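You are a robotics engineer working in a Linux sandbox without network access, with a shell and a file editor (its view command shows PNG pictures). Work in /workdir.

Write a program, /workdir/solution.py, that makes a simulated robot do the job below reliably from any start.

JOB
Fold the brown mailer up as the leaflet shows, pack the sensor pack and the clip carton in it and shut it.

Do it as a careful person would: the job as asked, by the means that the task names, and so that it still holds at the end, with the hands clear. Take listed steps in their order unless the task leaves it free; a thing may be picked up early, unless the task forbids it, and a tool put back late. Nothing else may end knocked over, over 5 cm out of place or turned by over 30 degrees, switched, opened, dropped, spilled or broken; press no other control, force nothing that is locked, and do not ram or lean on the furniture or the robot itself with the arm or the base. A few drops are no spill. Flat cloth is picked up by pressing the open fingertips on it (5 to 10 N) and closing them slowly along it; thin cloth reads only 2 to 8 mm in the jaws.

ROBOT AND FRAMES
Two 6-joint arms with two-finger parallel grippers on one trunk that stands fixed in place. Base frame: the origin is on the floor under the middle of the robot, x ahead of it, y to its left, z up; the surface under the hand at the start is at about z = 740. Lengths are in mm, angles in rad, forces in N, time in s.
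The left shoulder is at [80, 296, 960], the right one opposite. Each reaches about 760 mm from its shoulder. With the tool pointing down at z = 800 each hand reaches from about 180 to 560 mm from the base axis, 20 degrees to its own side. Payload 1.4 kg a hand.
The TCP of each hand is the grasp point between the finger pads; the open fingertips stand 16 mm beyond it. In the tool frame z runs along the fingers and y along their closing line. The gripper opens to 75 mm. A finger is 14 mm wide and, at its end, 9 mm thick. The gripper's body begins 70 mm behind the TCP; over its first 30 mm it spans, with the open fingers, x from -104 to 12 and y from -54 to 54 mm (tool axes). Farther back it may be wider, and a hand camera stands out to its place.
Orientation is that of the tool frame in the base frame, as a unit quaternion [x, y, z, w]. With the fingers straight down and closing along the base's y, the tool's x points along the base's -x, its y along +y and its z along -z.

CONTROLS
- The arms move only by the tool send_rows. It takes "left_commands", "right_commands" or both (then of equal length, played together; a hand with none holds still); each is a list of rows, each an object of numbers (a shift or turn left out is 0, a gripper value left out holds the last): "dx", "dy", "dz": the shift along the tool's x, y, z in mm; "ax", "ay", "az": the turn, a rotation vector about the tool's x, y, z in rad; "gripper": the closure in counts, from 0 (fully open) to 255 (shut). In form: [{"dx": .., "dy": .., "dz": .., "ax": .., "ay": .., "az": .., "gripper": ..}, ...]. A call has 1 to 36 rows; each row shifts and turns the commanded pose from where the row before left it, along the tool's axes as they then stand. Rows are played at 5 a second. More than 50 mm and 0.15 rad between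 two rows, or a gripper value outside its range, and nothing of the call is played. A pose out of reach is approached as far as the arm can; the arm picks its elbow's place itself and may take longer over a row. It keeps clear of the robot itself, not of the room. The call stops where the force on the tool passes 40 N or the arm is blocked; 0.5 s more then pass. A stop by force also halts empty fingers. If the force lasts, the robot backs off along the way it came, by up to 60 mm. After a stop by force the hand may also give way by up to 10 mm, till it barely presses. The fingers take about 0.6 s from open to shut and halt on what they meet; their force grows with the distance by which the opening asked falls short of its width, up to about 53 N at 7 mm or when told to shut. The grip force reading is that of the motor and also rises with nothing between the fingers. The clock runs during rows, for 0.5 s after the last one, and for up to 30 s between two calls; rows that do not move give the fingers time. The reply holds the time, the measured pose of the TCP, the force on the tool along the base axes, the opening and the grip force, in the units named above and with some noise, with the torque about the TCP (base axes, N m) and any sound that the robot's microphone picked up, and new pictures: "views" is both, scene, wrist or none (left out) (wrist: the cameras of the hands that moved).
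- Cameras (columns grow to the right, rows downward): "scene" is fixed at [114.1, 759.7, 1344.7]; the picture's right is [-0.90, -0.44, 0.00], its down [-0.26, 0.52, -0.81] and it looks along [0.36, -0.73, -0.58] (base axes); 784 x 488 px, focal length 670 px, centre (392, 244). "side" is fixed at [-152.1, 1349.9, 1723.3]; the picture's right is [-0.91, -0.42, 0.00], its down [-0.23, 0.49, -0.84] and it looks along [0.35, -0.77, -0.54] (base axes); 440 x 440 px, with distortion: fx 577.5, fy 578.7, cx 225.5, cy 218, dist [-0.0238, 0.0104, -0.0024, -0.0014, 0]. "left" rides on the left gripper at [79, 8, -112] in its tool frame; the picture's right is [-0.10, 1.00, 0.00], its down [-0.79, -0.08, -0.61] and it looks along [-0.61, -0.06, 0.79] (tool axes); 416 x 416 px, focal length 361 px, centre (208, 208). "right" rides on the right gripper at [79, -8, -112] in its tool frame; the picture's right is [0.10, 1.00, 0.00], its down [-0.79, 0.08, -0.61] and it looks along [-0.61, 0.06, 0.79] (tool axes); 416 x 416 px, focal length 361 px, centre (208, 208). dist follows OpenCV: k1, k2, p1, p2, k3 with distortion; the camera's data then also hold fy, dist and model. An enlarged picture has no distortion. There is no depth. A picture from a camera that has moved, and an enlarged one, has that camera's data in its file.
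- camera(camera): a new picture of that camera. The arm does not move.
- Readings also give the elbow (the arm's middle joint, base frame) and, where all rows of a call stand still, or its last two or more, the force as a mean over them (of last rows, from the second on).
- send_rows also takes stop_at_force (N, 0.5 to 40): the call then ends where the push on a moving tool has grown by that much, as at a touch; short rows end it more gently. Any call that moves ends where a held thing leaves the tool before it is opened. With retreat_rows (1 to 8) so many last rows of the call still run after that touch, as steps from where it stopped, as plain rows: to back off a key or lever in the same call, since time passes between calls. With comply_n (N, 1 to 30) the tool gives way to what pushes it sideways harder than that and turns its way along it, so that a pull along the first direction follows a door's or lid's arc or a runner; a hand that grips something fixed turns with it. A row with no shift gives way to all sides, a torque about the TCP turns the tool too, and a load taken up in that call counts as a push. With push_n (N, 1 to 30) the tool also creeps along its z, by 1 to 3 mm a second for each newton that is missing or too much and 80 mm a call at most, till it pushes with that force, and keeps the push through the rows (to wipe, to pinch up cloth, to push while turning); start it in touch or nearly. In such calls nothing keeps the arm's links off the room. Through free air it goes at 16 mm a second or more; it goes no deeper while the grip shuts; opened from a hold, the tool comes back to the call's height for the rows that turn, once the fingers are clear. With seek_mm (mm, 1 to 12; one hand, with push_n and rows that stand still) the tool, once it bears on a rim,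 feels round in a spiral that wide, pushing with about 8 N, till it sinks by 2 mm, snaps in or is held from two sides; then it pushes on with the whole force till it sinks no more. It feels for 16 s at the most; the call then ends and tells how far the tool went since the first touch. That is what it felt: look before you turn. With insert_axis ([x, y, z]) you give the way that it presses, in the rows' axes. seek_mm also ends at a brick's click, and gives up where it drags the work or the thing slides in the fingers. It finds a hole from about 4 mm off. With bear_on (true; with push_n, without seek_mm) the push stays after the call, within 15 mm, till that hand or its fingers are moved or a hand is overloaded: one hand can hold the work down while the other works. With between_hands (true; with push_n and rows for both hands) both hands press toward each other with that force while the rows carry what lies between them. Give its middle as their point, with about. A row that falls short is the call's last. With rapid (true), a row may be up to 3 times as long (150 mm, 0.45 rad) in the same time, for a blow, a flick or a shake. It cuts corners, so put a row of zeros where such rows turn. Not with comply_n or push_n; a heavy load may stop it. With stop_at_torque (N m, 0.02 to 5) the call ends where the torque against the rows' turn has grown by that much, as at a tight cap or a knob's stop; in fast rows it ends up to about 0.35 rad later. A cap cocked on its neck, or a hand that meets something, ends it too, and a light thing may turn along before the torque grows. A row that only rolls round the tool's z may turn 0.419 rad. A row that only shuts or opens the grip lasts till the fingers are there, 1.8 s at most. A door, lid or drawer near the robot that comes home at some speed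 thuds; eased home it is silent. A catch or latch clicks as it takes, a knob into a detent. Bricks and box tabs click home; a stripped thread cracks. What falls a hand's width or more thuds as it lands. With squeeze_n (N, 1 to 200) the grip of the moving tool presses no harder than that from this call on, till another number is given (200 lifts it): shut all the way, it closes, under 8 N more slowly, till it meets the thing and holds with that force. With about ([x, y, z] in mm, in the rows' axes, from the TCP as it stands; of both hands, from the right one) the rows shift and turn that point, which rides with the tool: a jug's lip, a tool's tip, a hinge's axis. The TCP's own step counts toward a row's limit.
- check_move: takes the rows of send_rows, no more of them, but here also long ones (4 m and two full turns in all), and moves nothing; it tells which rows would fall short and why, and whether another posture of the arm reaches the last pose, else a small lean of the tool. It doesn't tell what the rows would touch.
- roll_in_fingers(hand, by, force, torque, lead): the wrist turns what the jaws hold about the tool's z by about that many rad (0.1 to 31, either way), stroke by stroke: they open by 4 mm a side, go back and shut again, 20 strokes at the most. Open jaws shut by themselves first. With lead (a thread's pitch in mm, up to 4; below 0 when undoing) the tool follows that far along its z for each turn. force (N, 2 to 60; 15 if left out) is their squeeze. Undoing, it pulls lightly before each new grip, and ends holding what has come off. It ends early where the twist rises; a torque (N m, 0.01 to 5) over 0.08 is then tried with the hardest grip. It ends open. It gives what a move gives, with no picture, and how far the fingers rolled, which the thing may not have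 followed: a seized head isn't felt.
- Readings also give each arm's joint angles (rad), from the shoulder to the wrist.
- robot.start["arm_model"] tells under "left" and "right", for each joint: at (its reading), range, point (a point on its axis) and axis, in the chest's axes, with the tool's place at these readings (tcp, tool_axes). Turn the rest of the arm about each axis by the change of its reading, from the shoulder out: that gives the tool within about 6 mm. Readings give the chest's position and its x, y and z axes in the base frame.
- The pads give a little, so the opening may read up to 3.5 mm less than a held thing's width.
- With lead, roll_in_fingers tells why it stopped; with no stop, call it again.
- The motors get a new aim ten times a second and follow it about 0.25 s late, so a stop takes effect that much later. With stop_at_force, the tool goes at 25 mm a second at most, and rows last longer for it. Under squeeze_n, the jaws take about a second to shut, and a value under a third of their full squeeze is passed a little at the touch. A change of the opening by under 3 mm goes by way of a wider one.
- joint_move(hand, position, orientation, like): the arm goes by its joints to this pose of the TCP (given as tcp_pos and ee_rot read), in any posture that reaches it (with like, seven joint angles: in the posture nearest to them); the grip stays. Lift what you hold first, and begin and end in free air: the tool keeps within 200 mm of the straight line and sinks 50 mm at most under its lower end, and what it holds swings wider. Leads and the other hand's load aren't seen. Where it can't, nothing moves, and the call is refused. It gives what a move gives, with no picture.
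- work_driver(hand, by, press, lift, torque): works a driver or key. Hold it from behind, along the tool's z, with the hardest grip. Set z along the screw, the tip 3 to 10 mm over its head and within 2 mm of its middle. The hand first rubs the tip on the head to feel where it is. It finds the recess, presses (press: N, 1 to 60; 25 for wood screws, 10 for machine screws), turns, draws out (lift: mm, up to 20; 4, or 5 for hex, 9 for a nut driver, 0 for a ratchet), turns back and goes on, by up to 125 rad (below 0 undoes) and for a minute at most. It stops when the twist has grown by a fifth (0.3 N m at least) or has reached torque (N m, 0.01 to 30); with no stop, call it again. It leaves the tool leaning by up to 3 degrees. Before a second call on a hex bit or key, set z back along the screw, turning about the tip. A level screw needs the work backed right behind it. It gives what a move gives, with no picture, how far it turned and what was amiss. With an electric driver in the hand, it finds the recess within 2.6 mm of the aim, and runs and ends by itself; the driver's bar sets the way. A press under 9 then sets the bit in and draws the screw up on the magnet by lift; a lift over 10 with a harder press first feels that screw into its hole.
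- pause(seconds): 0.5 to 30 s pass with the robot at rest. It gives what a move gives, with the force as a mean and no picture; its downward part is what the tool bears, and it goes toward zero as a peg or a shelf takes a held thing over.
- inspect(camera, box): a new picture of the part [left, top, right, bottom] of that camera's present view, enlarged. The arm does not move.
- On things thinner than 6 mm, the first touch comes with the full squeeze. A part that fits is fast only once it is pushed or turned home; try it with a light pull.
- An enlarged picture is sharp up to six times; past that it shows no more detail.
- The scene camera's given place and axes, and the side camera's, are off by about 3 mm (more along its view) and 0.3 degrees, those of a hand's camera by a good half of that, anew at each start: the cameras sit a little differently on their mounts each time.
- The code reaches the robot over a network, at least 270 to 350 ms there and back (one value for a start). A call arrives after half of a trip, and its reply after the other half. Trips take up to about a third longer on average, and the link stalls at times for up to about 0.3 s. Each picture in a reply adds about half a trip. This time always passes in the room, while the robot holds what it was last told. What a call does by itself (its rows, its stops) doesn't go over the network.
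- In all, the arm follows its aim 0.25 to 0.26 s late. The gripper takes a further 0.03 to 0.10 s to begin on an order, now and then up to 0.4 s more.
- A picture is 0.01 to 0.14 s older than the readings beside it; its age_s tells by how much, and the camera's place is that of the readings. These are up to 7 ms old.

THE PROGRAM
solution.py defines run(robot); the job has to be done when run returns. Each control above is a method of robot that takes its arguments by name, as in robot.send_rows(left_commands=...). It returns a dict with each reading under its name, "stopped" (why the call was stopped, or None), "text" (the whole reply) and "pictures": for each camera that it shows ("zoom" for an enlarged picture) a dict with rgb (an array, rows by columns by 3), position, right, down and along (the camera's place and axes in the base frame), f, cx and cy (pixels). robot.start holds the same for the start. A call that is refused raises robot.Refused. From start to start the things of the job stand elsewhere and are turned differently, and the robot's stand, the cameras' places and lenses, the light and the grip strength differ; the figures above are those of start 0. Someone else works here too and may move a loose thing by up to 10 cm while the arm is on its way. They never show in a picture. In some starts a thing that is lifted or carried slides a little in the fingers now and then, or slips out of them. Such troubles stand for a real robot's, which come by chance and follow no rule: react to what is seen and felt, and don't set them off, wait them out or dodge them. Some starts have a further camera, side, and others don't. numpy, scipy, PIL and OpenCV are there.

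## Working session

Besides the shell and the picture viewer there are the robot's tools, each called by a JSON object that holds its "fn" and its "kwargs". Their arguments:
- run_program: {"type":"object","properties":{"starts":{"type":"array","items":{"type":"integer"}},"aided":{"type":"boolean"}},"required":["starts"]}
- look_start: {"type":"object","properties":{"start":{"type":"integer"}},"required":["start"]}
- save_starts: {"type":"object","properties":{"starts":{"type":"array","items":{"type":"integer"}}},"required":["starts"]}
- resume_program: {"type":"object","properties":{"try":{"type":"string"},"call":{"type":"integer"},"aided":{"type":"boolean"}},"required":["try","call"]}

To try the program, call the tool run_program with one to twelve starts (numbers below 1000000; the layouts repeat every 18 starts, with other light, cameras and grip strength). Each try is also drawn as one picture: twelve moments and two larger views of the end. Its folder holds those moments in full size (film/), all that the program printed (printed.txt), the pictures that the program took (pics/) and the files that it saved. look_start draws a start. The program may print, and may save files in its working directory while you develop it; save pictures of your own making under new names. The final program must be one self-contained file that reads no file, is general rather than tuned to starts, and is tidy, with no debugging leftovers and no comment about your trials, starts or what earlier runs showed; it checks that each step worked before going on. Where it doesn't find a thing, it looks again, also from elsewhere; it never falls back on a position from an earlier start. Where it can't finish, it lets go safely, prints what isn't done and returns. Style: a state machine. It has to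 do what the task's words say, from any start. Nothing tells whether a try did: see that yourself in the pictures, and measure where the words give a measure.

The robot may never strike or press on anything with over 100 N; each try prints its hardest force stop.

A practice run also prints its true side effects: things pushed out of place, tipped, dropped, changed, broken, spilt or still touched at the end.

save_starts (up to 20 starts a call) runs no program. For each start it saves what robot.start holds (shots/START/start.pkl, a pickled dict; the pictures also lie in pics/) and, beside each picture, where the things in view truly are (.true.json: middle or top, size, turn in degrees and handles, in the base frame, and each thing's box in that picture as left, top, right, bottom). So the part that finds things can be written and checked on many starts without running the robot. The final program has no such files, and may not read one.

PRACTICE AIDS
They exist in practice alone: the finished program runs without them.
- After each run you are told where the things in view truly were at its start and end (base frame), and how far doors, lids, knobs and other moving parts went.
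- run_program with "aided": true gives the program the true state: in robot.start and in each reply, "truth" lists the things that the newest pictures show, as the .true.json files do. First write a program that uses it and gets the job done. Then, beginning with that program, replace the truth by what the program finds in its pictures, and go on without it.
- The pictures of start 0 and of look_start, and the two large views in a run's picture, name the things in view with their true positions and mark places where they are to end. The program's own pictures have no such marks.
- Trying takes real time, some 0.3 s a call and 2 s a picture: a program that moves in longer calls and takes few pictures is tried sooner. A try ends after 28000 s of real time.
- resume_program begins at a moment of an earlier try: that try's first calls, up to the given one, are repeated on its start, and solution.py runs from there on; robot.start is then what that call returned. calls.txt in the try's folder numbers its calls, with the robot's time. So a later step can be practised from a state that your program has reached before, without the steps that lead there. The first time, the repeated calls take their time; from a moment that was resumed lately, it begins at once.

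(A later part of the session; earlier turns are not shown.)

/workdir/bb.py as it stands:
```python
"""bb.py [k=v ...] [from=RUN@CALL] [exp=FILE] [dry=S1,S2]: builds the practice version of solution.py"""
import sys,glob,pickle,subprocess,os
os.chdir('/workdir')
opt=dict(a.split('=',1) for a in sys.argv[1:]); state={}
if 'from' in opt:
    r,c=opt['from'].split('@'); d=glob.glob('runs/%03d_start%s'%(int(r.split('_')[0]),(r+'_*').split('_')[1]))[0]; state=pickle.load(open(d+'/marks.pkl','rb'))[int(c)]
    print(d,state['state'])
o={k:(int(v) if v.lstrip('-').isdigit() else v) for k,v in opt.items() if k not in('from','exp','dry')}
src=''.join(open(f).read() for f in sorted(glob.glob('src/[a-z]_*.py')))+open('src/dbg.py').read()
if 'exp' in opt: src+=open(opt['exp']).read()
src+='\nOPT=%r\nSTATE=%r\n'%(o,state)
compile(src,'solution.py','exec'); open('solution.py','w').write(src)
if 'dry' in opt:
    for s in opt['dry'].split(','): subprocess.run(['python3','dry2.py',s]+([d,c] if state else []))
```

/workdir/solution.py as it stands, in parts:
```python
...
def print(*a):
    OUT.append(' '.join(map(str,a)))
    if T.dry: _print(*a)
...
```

```bash
cd /workdir; cat src/d_eyes.py
```

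```text
# ---------------------------------------------------------------- seeing

NUDGE_SIGMA = np.r_[[1.0] * 3, [np.radians(0.2)] * 3]
ARM_SIGMA = np.r_[np.radians([0.6, 1.2, 0.8, 3, 2, 3]), 15, 6, 4, np.radians([0.5, 1.0, 0.01])]
MOUNT_SIGMA = np.r_[[2.0] * 3, [np.radians(0.2)] * 3]
ANGLE_RANGES = {'ear': (-44, 136), 'front': (-4, 116), 'back': (-4, 106), 'lid': (-70, 108), 'tuck': (-20, 116),
                'wing': (-20, 116), 'outer': (-4, 96), 'inner': (-6, 190)}
HALF_EDGE, EDGE_COST, VETO, PRIOR_PULL = 0.02, 0.3, 1.0, 2.5
ITEM_MATCH, BLUR, STEEP = 0.48, 1.5, 0.05
STAND_SIGMA = np.r_[[4.0] * 3, [np.radians(0.35)] * 3]


def sample(image, uv):
    """The image's values at these places; not a number outside it."""
    if not uv.size:
        return np.zeros(uv.shape[:-1] + image.shape[2:])
    grid = (uv - 0.5).astype(np.float32).reshape((-1,) + uv.shape[-2:])
    return cv2.remap(image, grid[..., 0], grid[..., 1], cv2.INTER_LINEAR, borderValue=[np.nan] * 4).reshape(uv.shape[:-1] + image.shape[2:])


def tones(rgb):
    """Lightness and blueness, on scales that exposure and colour cast only shift."""
    red, green, blue = np.moveaxis(np.log(rgb + 10), -1, 0)
    return np.stack([(red + green + blue) / 3, blue - red], -1).astype(np.float32)


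def screws(P, g, points, axes):
    """How fast each of P moves along its g when it turns about each of these axes."""
    return np.einsum('nk,njk->nj', g, np.cross(axes, P[:, None] - points))


def robust_fit(A, miss, value, sigma, scale):
    """The change of some values that best explains the misses, keeping the values within about sigma of zero."""
    x = np.zeros(len(value))
    for softness in (4, 2, 1, 1):
        w = 1 / (1 + ((A @ x - miss) / (scale * softness)) ** 2) / (1.5 * scale) ** 2
        x = np.linalg.solve((A.T * w) @ A + np.diag(sigma ** -2), (A.T * w) @ miss - value / sigma ** 2)
    return x


class View:
    """A picture, and where its camera stood."""

    def __init__(self, name, picture, hands):
        self.name, self.rgb = name, np.asarray(picture['rgb'])
        self.f, self.centre = np.array([picture['f'], picture.get('fy', picture['f'])]), np.array([picture['cx'], picture['cy']])
        if picture.get('dist') is not None:
            K = np.array([[self.f[0], 0, self.centre[0]], [0, self.f[1], self.centre[1]], [0, 0, 1]])
            self.rgb = cv2.undistort(self.rgb, K, np.array(picture['dist'], float))
        self.prepare()
        axes = Rotation.from_matrix(np.array([picture[k] for k in ('right', 'down', 'along')], float).T).as_matrix()
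        self.given = self.pose = np.array(picture['position'], float), axes
        self.nudge = np.zeros(6)
        if name in SIDE:
            p, R = hands.reading(name)
            self.q, self.given = hands.joints(name), (R.T @ (self.given[0] - p), R.T @ axes)
            self.opening = hands.gap(name)

    def prepare(self):
        red, green, blue = cv2.split(cv2.GaussianBlur(self.rgb.astype(np.float32), (0, 0), 0.7))
        self.warmth, self.light = (red - blue) / (red + blue + 30), (red + green + blue) / 3
        dark = cv2.morphologyEx(((self.light < 60) & (self.warmth < 0.1)).astype(np.uint8), cv2.MORPH_OPEN, np.ones((5, 5)))
        self.clear = 1 - cv2.dilate(dark, np.ones((9, 9))).astype(np.float32)
        self.card = np.clip((self.warmth - 0.06) / 0.1, -1, 1) * self.clear

    @cached_property
    def contrast(self):
        """The squares and the product of the picture's slopes across and down, of brightness and of warmth together."""
        slopes = [(cv2.Sobel(c, -1, 1, 0, scale=1 / 8), cv2.Sobel(c, -1, 0, 1, scale=1 / 8)) for c in (np.log(self.light + 10), 2 * self.warmth)]
        return cv2.GaussianBlur(sum(cv2.merge([x * x, x * y, y * y]) for x, y in slopes), (0, 0), 1.1)

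    @cached_property
    def tones(self):
        return tones(cv2.GaussianBlur(self.rgb.astype(np.float32), (0, 0), 1.0))

    def edge_strength(self, uv, n):
        """How strong an edge with normal n passes these places; not a number where the view is blocked."""
        xx, xy, yy = np.moveaxis(sample(self.contrast, uv), -1, 0)
        across = np.maximum(xx * n[..., 0] ** 2 + 2 * xy * n[..., 0] * n[..., 1] + yy * n[..., 1] ** 2, 0)
        return np.where(sample(self.clear, uv) > 0.5, np.sqrt(across) - np.sqrt(np.maximum(xx + yy - across, 0)), np.nan)

    def normals(self, P, T):
        """The places of edge points in the picture, the edge's normals there, and its length there for each mm."""
        uv = self.project(P)
        n = (self.project(P + T) - uv)[..., ::-1] * [1, -1]
        length = np.linalg.norm(n, axis=-1)
        return uv, n / (length[..., None] + 1e-9), length

    def unhidden(self, P, frames):
        """Which of these points none of these panels hides."""
        seen = np.ones(P.shape[:-1], bool)
        for number, name in enumerate(PANELS):
            if name in frames:
                R, t = frames[name]
                p, c = (P - t) @ R - UP, (self.pose[0] - t) @ R - UP
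                behind = seen & (p[..., 2] * np.sign(c[2]) < -1)
                hit = p[behind] + (c - p[behind]) * (p[behind][:, 2:] / (p[behind][:, 2:] - c[2]))
                seen[behind] = panel_at(hit[:, 0], hit[:, 1]) != number
        return seen

    def place(self, offsets, mounts):
        (c, R), by = self.given, mounts[self.name] + self.nudge
        c, R = c + R @ by[:3], R @ rot(by[3:])
        if self.name in SIDE:
            p, T = true_fk(self.name, self.q, offsets[self.name])
            c, R = p + T @ c, T @ R
        self.pose = c, R

    def hide(self, centres, radii):
        """Leaves out what these balls cover."""
        for uv, depth, radius in zip(self.project(centres), (centres - self.pose[0]) @ self.pose[1][:, 2], radii):
            if depth > 100:
                cv2.circle(self.clear, tuple(map(int, uv)), int((radius + 10) * self.f[0] / depth), 0, -1)
        self.card *= self.clear

    def project(self, P):
        d = (P - self.pose[0]) @ self.pose[1]
        return self.centre + self.f * d[..., :2] / np.maximum(d[..., 2:], 1.0)

    def slope(self, P, n):
        """How far the picture of P moves along n, for each mm that P moves."""
        d = (P - self.pose[0]) @ self.pose[1]
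        g = n * self.f / d[:, 2:]
        return np.c_[g, -(g * d[:, :2]).sum(1) / d[:, 2]] @ self.pose[1].T

    def outline(self, box):
        """Points of the card's outline, their places in the picture, and the outline's normals there."""
        frames, mask = box.frames(), np.zeros(self.warmth.shape, np.uint8)
        for name, (R, t) in frames.items():
            corners = self.project(t + np.insert(PANELS[name][3], 2, 1, 1) @ R.T)
            cv2.fillPoly(mask, [np.round(16 * (corners - 0.5)).astype(np.int32)], 1, shift=4)
        P = np.vstack([t + RIMS[name][0] @ R.T for name, (R, t) in frames.items()])
        T = np.vstack([np.cross(UP, RIMS[name][1]) @ R.T for name, (R, t) in frames.items()])
        (uv, n, _), mask = self.normals(P, T), mask.astype(np.float32)
        n *= np.sign(sample(mask, uv - 3 * n) - sample(mask, uv + 3 * n))[:, None]
        free = (sample(mask, uv - 3 * n) > 0) & (sample(mask, uv + 3 * n) == 0) & (sample(mask, uv + 7 * n) == 0)
        free &= (P - self.pose[0]) @ self.pose[1][:, 2] > 40
        return P[free], uv[free], n[free]

    def card_edges(self, uv, normal, reach):
        """Along each normal, the nearest step from card to something cooler: its distance, and whether there is one."""
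        t = np.arange(-reach - 3, reach + 3.01, 0.5)
        profile = sample(self.warmth, uv[:, None] + t[None, :, None] * normal[:, None])
        t, step = t[6:-6], profile[:, 4:-8] - profile[:, 8:-4]
        step = np.where((profile[:, :-12] > 0.12) & (profile[:, 12:] < -0.02) & np.isfinite(step), step, 0) * (1 - 0.3 * (t / reach) ** 2)
        peak = step.max(1, keepdims=True)
        weight = np.where(np.abs(t - t[step.argmax(1), None]) <= 1.5, np.maximum(step - peak / 2, 0), 0)
        return (weight * t).sum(1) / (weight.sum(1) + 1e-9), peak[:, 0] > 0.08


def outline_match(views, box):
    """From 0 to 1: how much of the outline that should be in sight parts card from something else."""
    steps = []
    for view in views:
        _, uv, n = view.outline(box)
        within, beyond = sample(view.card, uv - 3 * n), sample(view.card, uv + 3 * n)
        steps.append(((within - beyond) / 2)[np.abs(within * beyond) > 0])
    return np.concatenate(steps).sum() / (sum(map(len, steps)) + 100)


def search_table(views, box, cell=6.0):
    """Places all over the table where the mailer's sections at some heights best fit the card that the views show there."""
    X, Y = np.meshgrid(np.arange(60, 800, cell), np.arange(-600, 600, cell), indexing='ij')
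    points, layers, found = box.local(np.vstack([t + surface(PANELS[name][3], 4) @ R.T for name, (R, t) in box.frames().items()])), [], []
    for z in range(20 if min(box.angle['outerR'], box.angle['outerL']) > 60 else 0, 200, 20):
        section = points[np.abs(points[:, 2] - z) < (10 if z else 4)]
        if len(section):
            card = np.array([sample(v.card, v.project(np.stack([X, Y, 0 * X + TABLE_Z + z], -1))) for v in views])
            layers.append((z, section, np.clip((0.3 if z else 1) * (card > 0.6).sum(0) - 2 * (card < -0.9).sum(0), -2, 1).astype(np.float32)))
    for yaw in range(0, 360, 4):
        score = 0
        for z, section, seen in layers:
            shape = np.zeros((111, 111), np.float32)
            shape[tuple(np.round(section @ rot_z(np.radians(yaw)).T / cell + 55).astype(int).T[:2])] = 1
            kernel = 2 * shape if z else 2 * shape - cv2.dilate(shape, np.ones((13, 13)))
            score = score + cv2.filter2D(seen, -1, kernel, borderType=cv2.BORDER_CONSTANT)
        i = np.unravel_index(score.argmax(), score.shape)
        found.append((score[i], X[i], Y[i], yaw))
    places = []
    for _, x, y, yaw in sorted(found, reverse=True):
        if not any(box.moved((x, y), yaw).near(place, 60, 30) for place in places):
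            places.append(box.moved((x, y), yaw))
    return places[:3]


def slide_to_outline(views, box, step, count):
    """The mailer at the best of the places near by, `count` steps (mm) to each side and as many turns."""
    grid = np.arange(-count, count + 1)
    moves = np.array(list(product(step * grid, step * grid, step / 170 * grid)))
    score = -0.02 * np.linalg.norm(moves * [1, 1, 100], axis=1)
    for view in views:
        P, uv, n = (part[::3] for part in view.outline(box))
        slopes = np.stack([view.slope(P, np.tile(axis, (len(P), 1))) for axis in np.eye(2)], -1)
        flow = np.stack([slopes[:, 0], slopes[:, 1], np.einsum('nk,nkj->nj', np.cross(UP, P - box.centre), slopes)])
        places, card = (uv + np.tensordot(moves, flow, 1)).astype(np.float32), cv2.GaussianBlur(view.card, (0, 0), step / 4)
        n = ((1 + step / 2) * n).astype(np.float32)
        score += np.nansum(sample(card, places - n) - sample(card, places + n), 1)
    x, y, turn = moves[score.argmax()]
    return box.moved(box.centre + [x, y, 0], box.yaw + np.degrees(turn))


def swing_to_edges(views, box, name, expected):
    """The mailer with one panel at the angle where the pictures best show it."""
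    low, high = next(span for kind, span in ANGLE_RANGES.items() if kind in name)
    angles, frames = np.arange(low, high, 2.0), box.frames()
    parts = [name] + [flap for flap in FLAPS if PANELS[flap][0] == name and abs(box.angle[flap]) < 30]
    others = {panel: frame for panel, frame in frames.items() if panel not in branch(name)}
    shapes = [box.bent(name, a).frames(parts) for a in angles]

    def placed(flat, shifted=True):
        return np.array([np.vstack([shifted * shape[part][1] + flat(part) @ shape[part][0].T for part in parts]) for shape in shapes])

    P, T = placed(lambda part: box.edges(part)[0]), placed(lambda part: box.edges(part)[1], False)
    S = placed(lambda part: SURFACES[part][::3])
    score = -PRIOR_PULL * np.sqrt(np.abs(angles - expected) + 4) - 5 * np.maximum(TABLE_Z - 4 - S[..., 2].min(1), 0)
    for view in views:
        uv, n, length = view.normals(P, T)
        strength = np.maximum(view.edge_strength(uv, n), 0)
        score += np.nansum((strength / (strength + HALF_EDGE) - EDGE_COST) * np.minimum(length, 1) * view.unhidden(P, others), 1)
        score += VETO * np.nansum(np.minimum(sample(view.card, view.project(S)), 0) * view.unhidden(S, others), 1)
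    return box.bent(name, angles[score.argmax()])


def snap_to_edges(views, box, panels, reaches):
    """Moves the mailer, these panels and, by a hair, the cameras, till the edges lie on those in the pictures."""
    start, count = box, 3 + len(panels)
    shifts = np.zeros((len(views), 2))
    for reach in reaches:
        frames, rows, misses, t = box.frames(), [], [], np.arange(-reach, reach + 0.01, 0.5)
        P, T = (np.vstack([(1 - k) * frames[name][1] + box.edges(name)[k] @ frames[name][0].T for name in PANELS]) for k in (0, 1))
        owner = np.concatenate([[name] * len(box.edges(name)[0]) for name in PANELS])
        moving = np.array([np.full(len(P), True)] + [np.isin(owner, branch(name)) for name in panels]).T
        hinges = np.array([box.centre] + [box.on(name, *PANELS[name][1]) for name in panels])
        axes = np.array([UP] + [frames[name][0] @ PANELS[name][2] for name in panels])
        for i, view in enumerate(views):
            uv, n, length = view.normals(P, T)
            profile = view.edge_strength((uv + shifts[i])[:, None] + t[:, None] * n[:, None], n[:, None])
            peak = profile.max(1, keepdims=True)
            weight = np.maximum(profile - 0.6 * peak, 0)
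            hit = view.unhidden(P, frames) & (peak[:, 0] > HALF_EDGE) & (length > 0.25) & (np.maximum(weight[:, 0], weight[:, -1]) < 0.3 * peak[:, 0])
            g = view.slope(P[hit], n[hit])
            A = np.zeros((len(g), count + shifts.size))
            A[:, :count] = np.c_[g[:, :2], np.radians(screws(P[hit], g, hinges, axes)) * moving[hit]]
            A[:, count + 2 * i:count + 2 * i + 2] = n[hit]
            rows.append(A)
            misses.append(weight[hit] @ t / weight[hit].sum(1))
        value = np.r_[0, 0, 0, [box.bend(name) - start.bend(name) for name in panels], shifts.ravel()]
        x = robust_fit(np.vstack(rows), np.concatenate(misses), value, np.r_[5, 5, 3, [2.0] * len(panels), [0.3] * shifts.size], reach / 4)
        box, shifts = box.moved(box.centre + np.r_[x[:2], 0], box.yaw + x[2]), shifts + x[count:].reshape(-1, 2)
        for name, change in zip(panels, x[3:]):
            box = box.bent(name, box.bend(name) + change)
    return box


def relief(image, cell):
    """The slopes of a picture's tones along its two axes, the steep ones flattened."""
    smooth = cv2.GaussianBlur(image, (0, 0), max(0.9, BLUR / cell))
    return [np.nan_to_num(np.tanh(slope / (cell * STEEP))) for slope in np.gradient(smooth, axis=(0, 1))]


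@lru_cache
def item_pattern(name, cell):
    """The relief of an item's face, a pixel to the cell (mm)."""
    _, ground, patches = ITEM_FACE[name]
    reach = [round((max(abs(p[k]) + p[k + 2] / 2 for p in patches) + 3) / cell) for k in (0, 1)]
    x, y = np.meshgrid(*(cell * np.arange(-n, n + 1) for n in reach), indexing='ij')
    face = np.tile(np.array(ground, float), x.shape + (1,))
    for px, py, length, width, colour in patches:
        cover = np.clip((length / 2 - np.abs(x - px)) / 2.5 + 0.5, 0, 1) * np.clip((width / 2 - np.abs(y - py)) / 2.5 + 0.5, 0, 1)
        face += cover[..., None] * (colour - face)
    return relief(tones(face), cell)


def match_item(view, name, around, reach, cell, turns):
    """How well (up to 1) an item's face is seen within reach (mm) of a place and at these turns from it, and where it is seen best."""
    patterns, found = item_pattern(name, cell), []
    size, n = patterns[0].shape[:2], round(reach / cell)
    grid = np.stack(np.meshgrid(*(cell * np.arange(-n - k // 2, n + k // 2 + 1) for k in size), [ITEM_FACE[name][0]], indexing='ij'), -1)[:, :, 0]
    for turn in turns:
        frame, score = Placed(around.centre, around.yaw + turn, around.centre[2]), 1
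        for seen, pattern in zip(relief(sample(view.tones, view.project(frame.centre + grid @ frame.axes().T)), cell), patterns):
            power = cv2.boxFilter((seen ** 2).sum(-1), -1, size[::-1], anchor=(0, 0), normalize=False)[:2 * n + 1, :2 * n + 1]
            score = score * np.maximum(2 * cv2.matchTemplate(seen, pattern, cv2.TM_CCORR) / (power + (pattern ** 2).sum()), 0)
        i, j = np.unravel_index(score.argmax(), score.shape)
        found.append((score[i, j] ** 0.5, Placed(frame.at(cell * (i - n), cell * (j - n)), frame.yaw, around.centre[2])))
    return max(found, key=lambda pair: pair[0])


class Eyes:
    """Takes pictures and finds the mailer and the items in them."""

    def __init__(self, robot, hands):
        self.robot, self.hands = robot, hands
        self.mounts = {name: np.zeros(6) for name in ('left', 'right', 'scene', 'side')}
        self.fixed = [name for name in ('scene', 'side') if name in robot.start['pictures']]

    def fixed_views(self):
        return [self.placed(name, self.robot.camera(camera=name)['pictures'][name]) for name in self.fixed]

    def hand_views(self, hand):
        return [self.placed(hand, self.hands.picture(hand)[hand])]

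    def placed(self, name, picture):
        view = View(name, picture, self.hands)
        view.place(self.hands.offset, self.mounts)
        for hand in set(SIDE) - {name}:
            view.hide(*arm_balls(hand, *self.hands.pose(hand), self.hands.gap(hand)))
        return view

    def calibrate(self, views, box, reaches):
        """Moves the blank, the arms' offsets and the cameras till the outline fits the views; tells how much of it does."""
        offsets = dict(self.hands.offset)
        for reach in reaches:
            blocks = {'box': (np.zeros(3), np.array([100, 100, 1.0]))}
            blocks.update({i: (v.nudge, NUDGE_SIGMA * (1 if v.name in SIDE else 0.2)) for i, v in enumerate(views)})
            blocks.update({h + ' arm': (offsets[h], ARM_SIGMA) for h in SIDE})
            blocks.update({name: (m, MOUNT_SIGMA if name in SIDE else STAND_SIGMA) for name, m in self.mounts.items()})
            ends = np.cumsum([len(value) for value, _ in blocks.values()])
            span = {key: slice(end - len(blocks[key][0]), end) for key, end in zip(blocks, ends)}
            rows, misses, tried = [], [], 0
            for i, view in enumerate(views):
                P, uv, n = view.outline(box)
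                if not len(P):
                    continue
                miss, hit = view.card_edges(uv, n, reach)
                tried += len(P)
                P, g = P[hit], view.slope(P[hit], n[hit])
                A = np.zeros((len(P), ends[-1]))
                A[:, span['box']] = np.c_[g[:, :2], screws(P, g, box.centre[None], UP[None])]
                A[:, span[i]] = A[:, span[view.name]] = -np.c_[g @ view.pose[1], screws(P, g, view.pose[0][None], view.pose[1].T)]
                if view.name in SIDE:
                    pts, axes, _ = chain(view.name, view.q + offsets[view.name][:6])
                    pts += offsets[view.name][6:9]
                    A[:, span[view.name + ' arm']] = -np.c_[screws(P, g, pts[:6], axes), g, screws(P, g, pts[:1], np.eye(3))]
                rows.append(A)
                misses.append(miss[hit])
            if sum(map(len, misses)) < 30:
                return 0.0
            A, miss = np.vstack(rows), np.concatenate(misses)
            value, sigma = (np.concatenate(part) for part in zip(*blocks.values()))
            x = robust_fit(A, miss, value, sigma, max(0.6, reach / 6))
            box.centre, box.yaw = box.centre + np.r_[x[:2], 0], wrap(box.yaw + np.degrees(x[2]))
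            offsets = {h: offsets[h] + x[span[h + ' arm']] for h in SIDE}
            self.mounts = {name: m + x[span[name]] for name, m in self.mounts.items()}
            for i, view in enumerate(views):
                view.nudge = view.nudge + x[span[i]]
                view.place(offsets, self.mounts)
        for hand in SIDE:
            self.hands.recalibrate(hand, offsets[hand])
        return (np.abs(A @ x - miss) < 1).sum() / tried

    def fit_mailer(self, views, box, panels, before):
        """The mailer as the views show it, given where it should be, which panels may have moved, and how it was seen before."""
        panels = [name for name in PANELS if name in panels and not name.startswith('top')]

        def settle(guess, swung):
            found = slide_to_outline(views, slide_to_outline(views, guess, 7, 5), 2.5, 3)
            for _ in range(2):
                for name in swung:
                    found = swing_to_edges(views, found, name, guess.bend(name))
                found = snap_to_edges(views, slide_to_outline(views, found, 2, 2), panels, (5, 4, 3))
            return found

        fits = [(settle(box, panels), 0), (settle(box, ()), 0.03)]
        for shape in (before, box):
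            if max(outline_match(views, found) for found, _ in fits) < 0.65:
                fits += [(settle(guess, panels), 0.04 + abs(wrap(guess.yaw - shape.yaw)) / 1500) for guess in [shape] + search_table(views, shape)]
        (found, _), _ = best(fits, lambda fit: outline_match(views, fit[0]) - fit[1])
        return found, outline_match(views, found)

    def spot_item(self, name, views, others):
        """The place where the views show an item, on the table or on one of these others; None if they do not show it."""
        found = []
        for view in views:
            position, along = view.pose[0], view.pose[1][:, 2]
            distance = (TABLE_Z - position[2]) / min(along[2], -0.5)
            _, place = match_item(view, name, Placed(position + distance * along, 0), min(0.7 * distance, 450), 3.0, range(0, 360, 10))
            if any(np.linalg.norm(other.centre - place.centre) < 50 for other in others):
                place.centre += 18 * (position - place.centre) / (position - place.centre)[2]
            found.append(match_item(view, name, place, 10, 1.0, np.arange(-9, 9.1, 1.5)))
        score, place = max(found, key=lambda pair: pair[0])
        self.score = score  #DBG
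        return place if score > ITEM_MATCH else None
```

```bash
cd /workdir; cat src/a_arm.py src/c_model.py
```

```text
"""Folds the mailer as its leaflet shows, packs the sensor pack and the clip carton in it, and shuts it.

The job is a state machine (Job.run): each state does one step, looks at the result and names the next state.
Lengths are in mm and forces in N; the mailer's angles are in degrees, the joints' in rad.
"""
import re
from collections import Counter
from dataclasses import dataclass, replace
from functools import cached_property, lru_cache, partial
from itertools import product

import cv2
import numpy as np
from scipy.spatial.distance import cdist
from scipy.spatial.transform import Rotation

# ---------------------------------------------------------------- geometry

TABLE_Z = 740.0
UP = np.array([0, 0, 1.0])
DOWN = np.diag([-1.0, 1.0, -1.0])


def unit(v):
    return np.asarray(v, float) / np.linalg.norm(v)


def rot(v):
    return cv2.Rodrigues(np.array(v, float))[0]


def rotvec(R):
    return Rotation.from_matrix(R).as_rotvec()


def rot_z(a):
    c, s = np.cos(a), np.sin(a)
    return np.array([[c, -s, 0], [s, c, 0], [0, 0, 1.0]])


def heading(v):
    return np.degrees(np.arctan2(v[1], v[0]))


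def wrap(degrees, period=360):
    return (degrees + period / 2) % period - period / 2


def tool(azimuth, tilt=0.0, roll=0.0):
    """Fingers down, leaning by tilt so that they point toward azimuth; roll is about the vertical before the lean (degrees)."""
    az, t, r = np.radians([azimuth, tilt, roll])
    return rot_z(az) @ rot([0, -t, 0]) @ rot_z(r) @ DOWN


def best(options, score):
    """The option with the highest score, and that score."""
    return max(((option, score(option)) for option in options), key=lambda pair: pair[1])


# ---------------------------------------------------------------- the arms

SIDE = {'left': 1.0, 'right': -1.0}
OTHER = {'left': 'right', 'right': 'left'}
Q_LO = np.array([-2.583, -1.536, 0.035, -1.536, 0.035, -2.059])
Q_HI = np.array([3.019, 2.059, 3.054, 1.536, 3.107, 2.059])
Q_REF = np.array([0, 0, np.pi / 2, np.pi / 2, np.pi / 2, 0])
LINK_MASS = np.array([0, 1.47, 0.98, 0.47, 0.4, 0.7])


def chain(hand, q):
    """A point on each joint's axis and the TCP, the axes, and the tool's orientation."""
    s = SIDE[hand]
    pts = np.array([[60, 0, 919.1], [80, 0, 960], [80, 0, 1224], [325, 0, 1284], [325, 0, 1210], [325, 0, 1174.7], [281, 0, 1043.7]])
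    pts[:, 1] = 300 * s
    axes = np.array([[0, 0, -s], [0, 1, 0], [0, 1, 0], [0, 1, 0], [s, 0, 0], [0, 0, s]], float)
    R = DOWN
    for j in range(6):
        turn = rot(axes[j] * (q[j] - Q_REF[j]))
        pts[j + 1:] = (pts[j + 1:] - pts[j]) @ turn.T + pts[j]
        axes[j + 1:] = axes[j + 1:] @ turn.T
        R = turn @ R
    return pts, axes, R


def fk(hand, q):
    pts, _, R = chain(hand, q)
    return pts[6], R


def ik(hand, p, R, offsets=0.0):
    """Joint angles for a tool pose and how far inside the joints' ranges they lie (below 0: out of reach)."""
    s = SIDE[hand]
    w = p - R @ [44.0, 0, 166.3] - [60, 300 * s, 960]
    yaw = np.arctan2(w[1], w[0])
    T = rot_z(-yaw) @ R
    z = T[:, 2]
    pitch = np.arctan2(-z[0], -z[2])
    lean = np.arcsin(np.clip(z[1], -1, 1))
    rest = (rot([0, pitch, 0]) @ rot([lean, 0, 0])).T @ T @ DOWN.T
    roll = np.arctan2(rest[1, 0], rest[0, 0])
    r = np.hypot(w[0], w[1]) - 20 + 74 * np.sin(pitch)
    h = w[2] + 74 * np.cos(pitch)
    a, b, d = 264.0, np.hypot(245, 60), np.hypot(r, h)
    bend = np.arccos(np.clip((d * d - a * a - b * b) / (2 * a * b), -1, 1))
    q2 = np.arctan2(r, h) - np.arctan2(b * np.sin(bend), a + b * np.cos(bend))
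    q3 = bend + np.arctan2(60, 245)
    q = np.array([-s * yaw, q2, q3, pitch + np.pi - q2 - q3, np.pi / 2 + s * lean, s * roll]) - offsets
    return q, min((q - Q_LO).min(), (Q_HI - q).min(), (a + b - d) / 100)


def foot_pose(hand, error):
    """The turn and shift by which an arm's foot stands off its nominal place."""
    foot, turn = np.array([60, 300 * SIDE[hand], 919.0]), rot(error[9:])
    return turn, foot + error[6:9] - turn @ foot


def true_fk(hand, q, error):
    """As fk, for an arm with this error: six joint offsets, and the shift and turn of its foot."""
    (p, R), (turn, shift) = fk(hand, q + error[:6]), foot_pose(hand, error)
    return shift + turn @ p, turn @ R


def true_ik(hand, p, R, error):
    turn, shift = foot_pose(hand, error)
    return ik(hand, turn.T @ (p - shift), turn.T @ R, error[:6])


def weight_torque(hand, q):
    pts, axes, R = chain(hand, q)
    centres = np.vstack([pts[0], (pts[1:4] + pts[2:5]) / 2, pts[5], pts[6] + R @ [-40, 0, -90]])
    masses = np.cumsum(LINK_MASS[::-1])[::-1, None]
    levers = np.cumsum((LINK_MASS[:, None] * centres)[::-1], 0)[::-1] - masses * pts[:6]
    return (axes * np.cross(levers / 1000, -9.81 * UP)).sum(1)


@lru_cache
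def tool_balls(opening):
    half = opening / 2
    rail = max(32, half + 3)
    parts = [((0, y, 8), (-4, y + 10 * np.sign(y), -55), 7.5) for y in (-half - 3, half + 3)]
    parts += [((-8, y, 0), (-90, y + 8 * np.sign(y), -58), 8) for y in (-half - 4, half + 4)]
    parts += [((x, -rail, -78), (x, rail, -78), 15) for x in (-6, -48, -88)]
    parts += [((-44, 0, -100), (-44, 0, -175), 31), ((-85, 0, -95), (-85, 0, -100), 15)]
    parts += [((0, 0, -120), (82, 0, -118), 12), ((82, 0, -116), (84, 0, -118), 19)]
    return np.vstack([np.linspace(a, b, 7) for a, b, _ in parts]), np.repeat([r for _, _, r in parts], 7)


def arm_balls(hand, p, R, opening=0.0):
    """The gripper and the arm behind it as balls: centres and radii. The last 28 are the arm's, of them the last 7 the upper arm's."""
    pts, axes, _ = chain(hand, ik(hand, p, R)[0])
    out = axes[4] * SIDE[hand]
    links = np.linspace([pts[4] + 35 * out, pts[3], pts[2], pts[1]], [pts[4] + 62 * out, pts[4], pts[3], pts[2]], 7, axis=1)
    C, r = tool_balls(round(opening))
    return np.vstack([p + C @ R.T, *links]), np.r_[r, np.repeat([45, 50, 45, 45], 7)]


def ball_gap(a, b):
    return (cdist(a[0], b[0]) - a[1][:, None] - b[1]).min()


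# ---------------------------------------------------------------- the mailer and the items
# The mailer's frame lies in the middle of its base: x toward its right wall, y toward its back wall and lid.

SIGN = {'R': 1.0, 'L': -1.0}
HAND_AT = {'R': 'right', 'L': 'left'}
ITEM_SIZE = {'sensor pack': (105.0, 50.0, 17.0), 'clip carton': (75.0, 46.0, 17.0)}
# The height of an item's face, and its look: the colour of its ground, and rectangles (x, y, length, width, colour) on that.
ITEM_FACE = {
    'sensor pack': (13.0, (50, 43, 42), [(x, *cell) for x in (-33, 0, 33) for cell in (
        (11, 26, 15, (68, 85, 148)), (-2.5, 26, 11, (170, 146, 138)), (-13, 26, 10, (130, 112, 107)))]),
    'clip carton': (17.0, (105, 115, 120), [(0, 0, 75, 46, (215, 209, 200)), (0, 14.5, 75, 17, (55, 95, 180)), (0, 14.5, 63, 7, (150, 168, 205)),
                                            (-20, -6, 24, 6, (165, 160, 155)), (15.5, -7.5, 29, 15, (160, 157, 155))]),
}


def die_cut():
    """For each panel of the blank: its parent, a point and the axis of its crease, and its outline."""
    notch = [(10 * np.cos(a), -111.3 + 10 * np.sin(a)) for a in np.linspace(np.pi, 0, 6)]
    corner = [(51.5 + 22 * np.cos(a), 246.3 + 22 * np.sin(a)) for a in np.linspace(0, np.pi / 2, 5)]
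    ear = [(83.3, 55.5), (129.5, 55.5), (133, 59.5), (133, 93.5), (108.5, 107.5), (83.3, 109.5)]
    panels = {
        'base': (None, (0, 0), (1, 0), [(85.7, -53.5), (85.7, 53.5), (-85.7, 53.5), (-85.7, -53.5)]),
        'front': ('base', (0, -53.5), (-1, 0), [(83.3, -111.3), (83.3, -53.5), (-83.3, -53.5), (-83.3, -111.3)] + notch),
        'back': ('base', (0, 53.5), (1, 0), [(83.3, 53.5), (83.3, 111.4), (-83.3, 111.4), (-83.3, 53.5)]),
        'lid': ('back', (0, 111.4), (1, 0), [(77.6, 111.4), (77.6, 216.2), (-77.6, 216.2), (-77.6, 111.4)]),
        'tuck': ('lid', (0, 216.2), (1, 0), [(73.5, 216.2)] + corner + [(-x, y) for x, y in corner[::-1]] + [(-73.5, 216.2)]),
    }
    for side, s in (('R', 1), ('L', -1)):
        flaps = {
            'front_ear': ('front', 83.3, [(x, -y) for x, y in ear[::-1]]),
            'back_ear': ('back', 83.3, ear),
            'outer': ('base', 85.7, [(85.7, -54.3), (143.8, -54.3), (143.8, 54.3), (85.7, 54.3)]),
            'top': ('outer' + side, 143.8, [(143.8, -51.3), (148.8, -51.1), (148.8, 51.1), (143.8, 51.3)]),
            'inner': ('top' + side, 148.8, [(148.8, -51.1), (205, -48.5), (205, 48.5), (148.8, 51.1)]),
            'wing': ('lid', 77.6, [(77.6, 113), (88, 115), (103, 125), (116, 140.5), (127.3, 158), (127.3, 194), (77.6, 211)]),
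        }
        for name, (parent, x, outline) in flaps.items():
            panels[name + side] = (parent, (s * x, 0), (0, -s), [(s * u, v) for u, v in outline][::s])
    return {name: (parent, np.array([*hinge, 1.0]), np.array([*axis, 0.0]), np.array(outline, float))
            for name, (parent, hinge, axis, outline) in panels.items()}


def inside(poly, pts):
    a, b = poly, np.roll(poly, -1, 0)
    x, y = pts[..., 0, None], pts[..., 1, None]
    crossings = ((a[:, 1] > y) != (b[:, 1] > y)) & (x < (b[:, 0] - a[:, 0]) * (y - a[:, 1]) / (b[:, 1] - a[:, 1] + 1e-12) + a[:, 0])
    return crossings.sum(-1) % 2 == 1


def rim(poly, gap):
    """Points along an outline, and its outward normals there."""
    pts, normals = [], []
    for a, b in zip(poly, np.roll(poly, -1, 0)):
        n, t = max(1, round(np.linalg.norm(b - a) / gap)), unit(b - a)
        pts += [(*(a + (b - a) * (i + 0.5) / n), 1.0) for i in range(n)]
        normals += [(t[1], -t[0], 0.0)] * n
    return np.array(pts), np.array(normals)


def surface(poly, gap=10.0):
    """Points all over a panel."""
    grid = np.array(list(product(*[np.arange(a + gap / 2, b, gap) for a, b in zip(poly.min(0), poly.max(0))], [1.0]))).reshape(-1, 3)
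    return np.vstack([rim(poly, 0.7 * gap)[0], grid[inside(poly, grid)]])


def panel_map():
    """A picture of the flat blank, a pixel to the mm, that holds each panel's number."""
    picture = np.full((600, 600), -1, np.int32)
    for number, (*_, outline) in enumerate(PANELS.values()):
        cv2.fillPoly(picture, [np.round(outline[:, ::-1] + 300).astype(np.int32)], number)
    return picture


def panel_at(x, y):
    return PANEL_MAP[np.clip(x + 300.5, 0, 599).astype(int), np.clip(y + 300.5, 0, 599).astype(int)]


def branch(name):
    """A panel and all that hang on it."""
    return [name] + [panel for child, (parent, *_) in PANELS.items() if parent == name for panel in branch(child)]


def on_crease(name, pts):
    _, hinge, axis, outline = PANELS[name]
    along, across = (pts - hinge) @ axis, (pts - hinge) @ np.cross(UP, axis)
    span = (outline - hinge[:2]) @ axis[:2]
    return (np.abs(across) < 0.1) & (span.min() < along) & (along < span.max())


@lru_cache
def panel_edges(name, flat):
    """Points and directions of the edges that a panel shows: all but its own crease and those of the flat panels on it."""
    pts, normals = RIMS[name]
    shown = ~np.any([on_crease(panel, pts) for panel in flat + (name,) * (name != 'base')] + [np.zeros(len(pts), bool)], 0)
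    return pts[shown], np.cross(UP, normals[shown])


PANELS = die_cut()
FLAPS = [name for name in PANELS if 'ear' in name or 'wing' in name or name == 'tuck']
PANEL_MAP = panel_map()
SURFACES = {name: surface(panel[3]) for name, panel in PANELS.items()}
RIMS = {name: rim(panel[3], 3.5) for name, panel in PANELS.items()}


class Placed:
    """Something that lies flat at a place, turned by yaw."""

    def __init__(self, centre, yaw, z=TABLE_Z):
        self.centre, self.yaw = np.array([centre[0], centre[1], z], float), wrap(yaw)

    def axes(self):
        return rot_z(np.radians(self.yaw))

    def way(self, x, y, z=0.0):
        return self.axes() @ [x, y, z]

    def at(self, x, y, z=0.0):
        return self.centre + self.way(x, y, z)

    def local(self, p):
        return (p - self.centre) @ self.axes()

    def near(self, other, mm, degrees, period=360):
        return np.linalg.norm(self.centre - other.centre) < mm and abs(wrap(self.yaw - other.yaw, period)) < degrees


class Mailer(Placed):
    """Where the mailer lies and how far each panel is folded."""

    def __init__(self, centre, yaw, angle=None):
        super().__init__(centre, yaw)
        self.angle = dict(angle or dict.fromkeys(PANELS, 0.0))

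    def folded(self, **angles):
        return Mailer(self.centre, self.yaw, {**self.angle, **angles})

    def bend(self, name):
        """A panel's angle; for an inner wall, together with that of the narrow top strip on which it hangs."""
        return self.angle[name] + (self.angle[PANELS[name][0]] if name.startswith('inner') else 0)

    def bent(self, name, angle):
        if not name.startswith('inner'):
            return self.folded(**{name: angle})
        top = min(0.8 * angle, 88)
        return self.folded(**{PANELS[name][0]: top, name: angle - top})

    def moved(self, centre, yaw):
        return Mailer(centre, yaw, self.angle)

    def frames(self, names=PANELS):
        """For these panels, the turn and shift that take the flat outline to its place in the room."""
        @lru_cache
        def frame(name):
            parent, hinge, axis, _ = PANELS[name]
            if not parent:
                return self.axes(), self.centre
            (R, t), turn = frame(parent), rot(axis * np.radians(self.angle[name]))
            return R @ turn, t + R @ (hinge - turn @ hinge)

        return {name: frame(name) for name in names}

    def on(self, name, x, y, z=1.0):
        R, t = self.frames([name])[name]
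        return t + R @ [x, y, z]

    def normal(self, name):
        """The normal of a panel's inner face."""
        return self.frames([name])[name][0][:, 2]

    def points(self):
        return np.vstack([t + SURFACES[name] @ R.T for name, (R, t) in self.frames().items()])

    def edges(self, name):
        return panel_edges(name, tuple(child for child, (parent, *_) in PANELS.items() if parent == name and abs(self.angle[child]) < 20))

    def raised(self):
        pts = self.points()
        return pts[pts[:, 2] > TABLE_Z + 4]


def item_points(name, place):
    """Points over the top of an item."""
    length, width, height = ITEM_SIZE[name]
    return np.array([place.at(length * u, width * v, height) for u in np.linspace(-0.5, 0.5, 7) for v in (-0.5, 0, 0.5)])
```

```bash
cd /workdir; export OMP_NUM_THREADS=1 OPENBLAS_NUM_THREADS=1
cat > fin.py <<'EOF'
"""Builds the final solution.py from src/ without the practice harness."""
import glob,re,os,subprocess
os.chdir('/workdir')
src=''.join(open(f).read() for f in sorted(glob.glob('src/[a-z]_*.py')))
lines=[l for l in src.split('\n') if not re.match(r'\s*(say|mark)\(',l) and '#DBG' not in l]
out='\n'.join(lines).rstrip('\n')+'\n'
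out=re.sub(r'\n+(# -{20,})',r'\n\n\n\1',out)
compile(out,'solution.py','exec'); open('solution.py','w').write(out)
print(len(lines),'lines; longest',max(map(len,lines)))
EOF
python3 fin.py; python3 -m pyflakes solution.py 2>&1 | head; cp solution.py v/final_candidate.py
python3 bb.py tmax=3400 tries=4 spring=1 dry=2 2>&1 | tail -25 | cut -c1-170
```

```text
2039 lines; longest 172
python3.13: No module named pyflakes
== dry 2
@399 ROLL SIDE R
  #409 ear holder 30  
roll side R: injected
@441 ROLL SIDE R
  #450 ear holder 30  
@508 ROLL SIDE L
  #518 ear holder 30  
@646 FOLD TUCK
  #646 holder 11  
@746 SQUARE BOX
END #771 t=0 cpu=21 real=7450..7470 | 440,150,-114 
margins 
```

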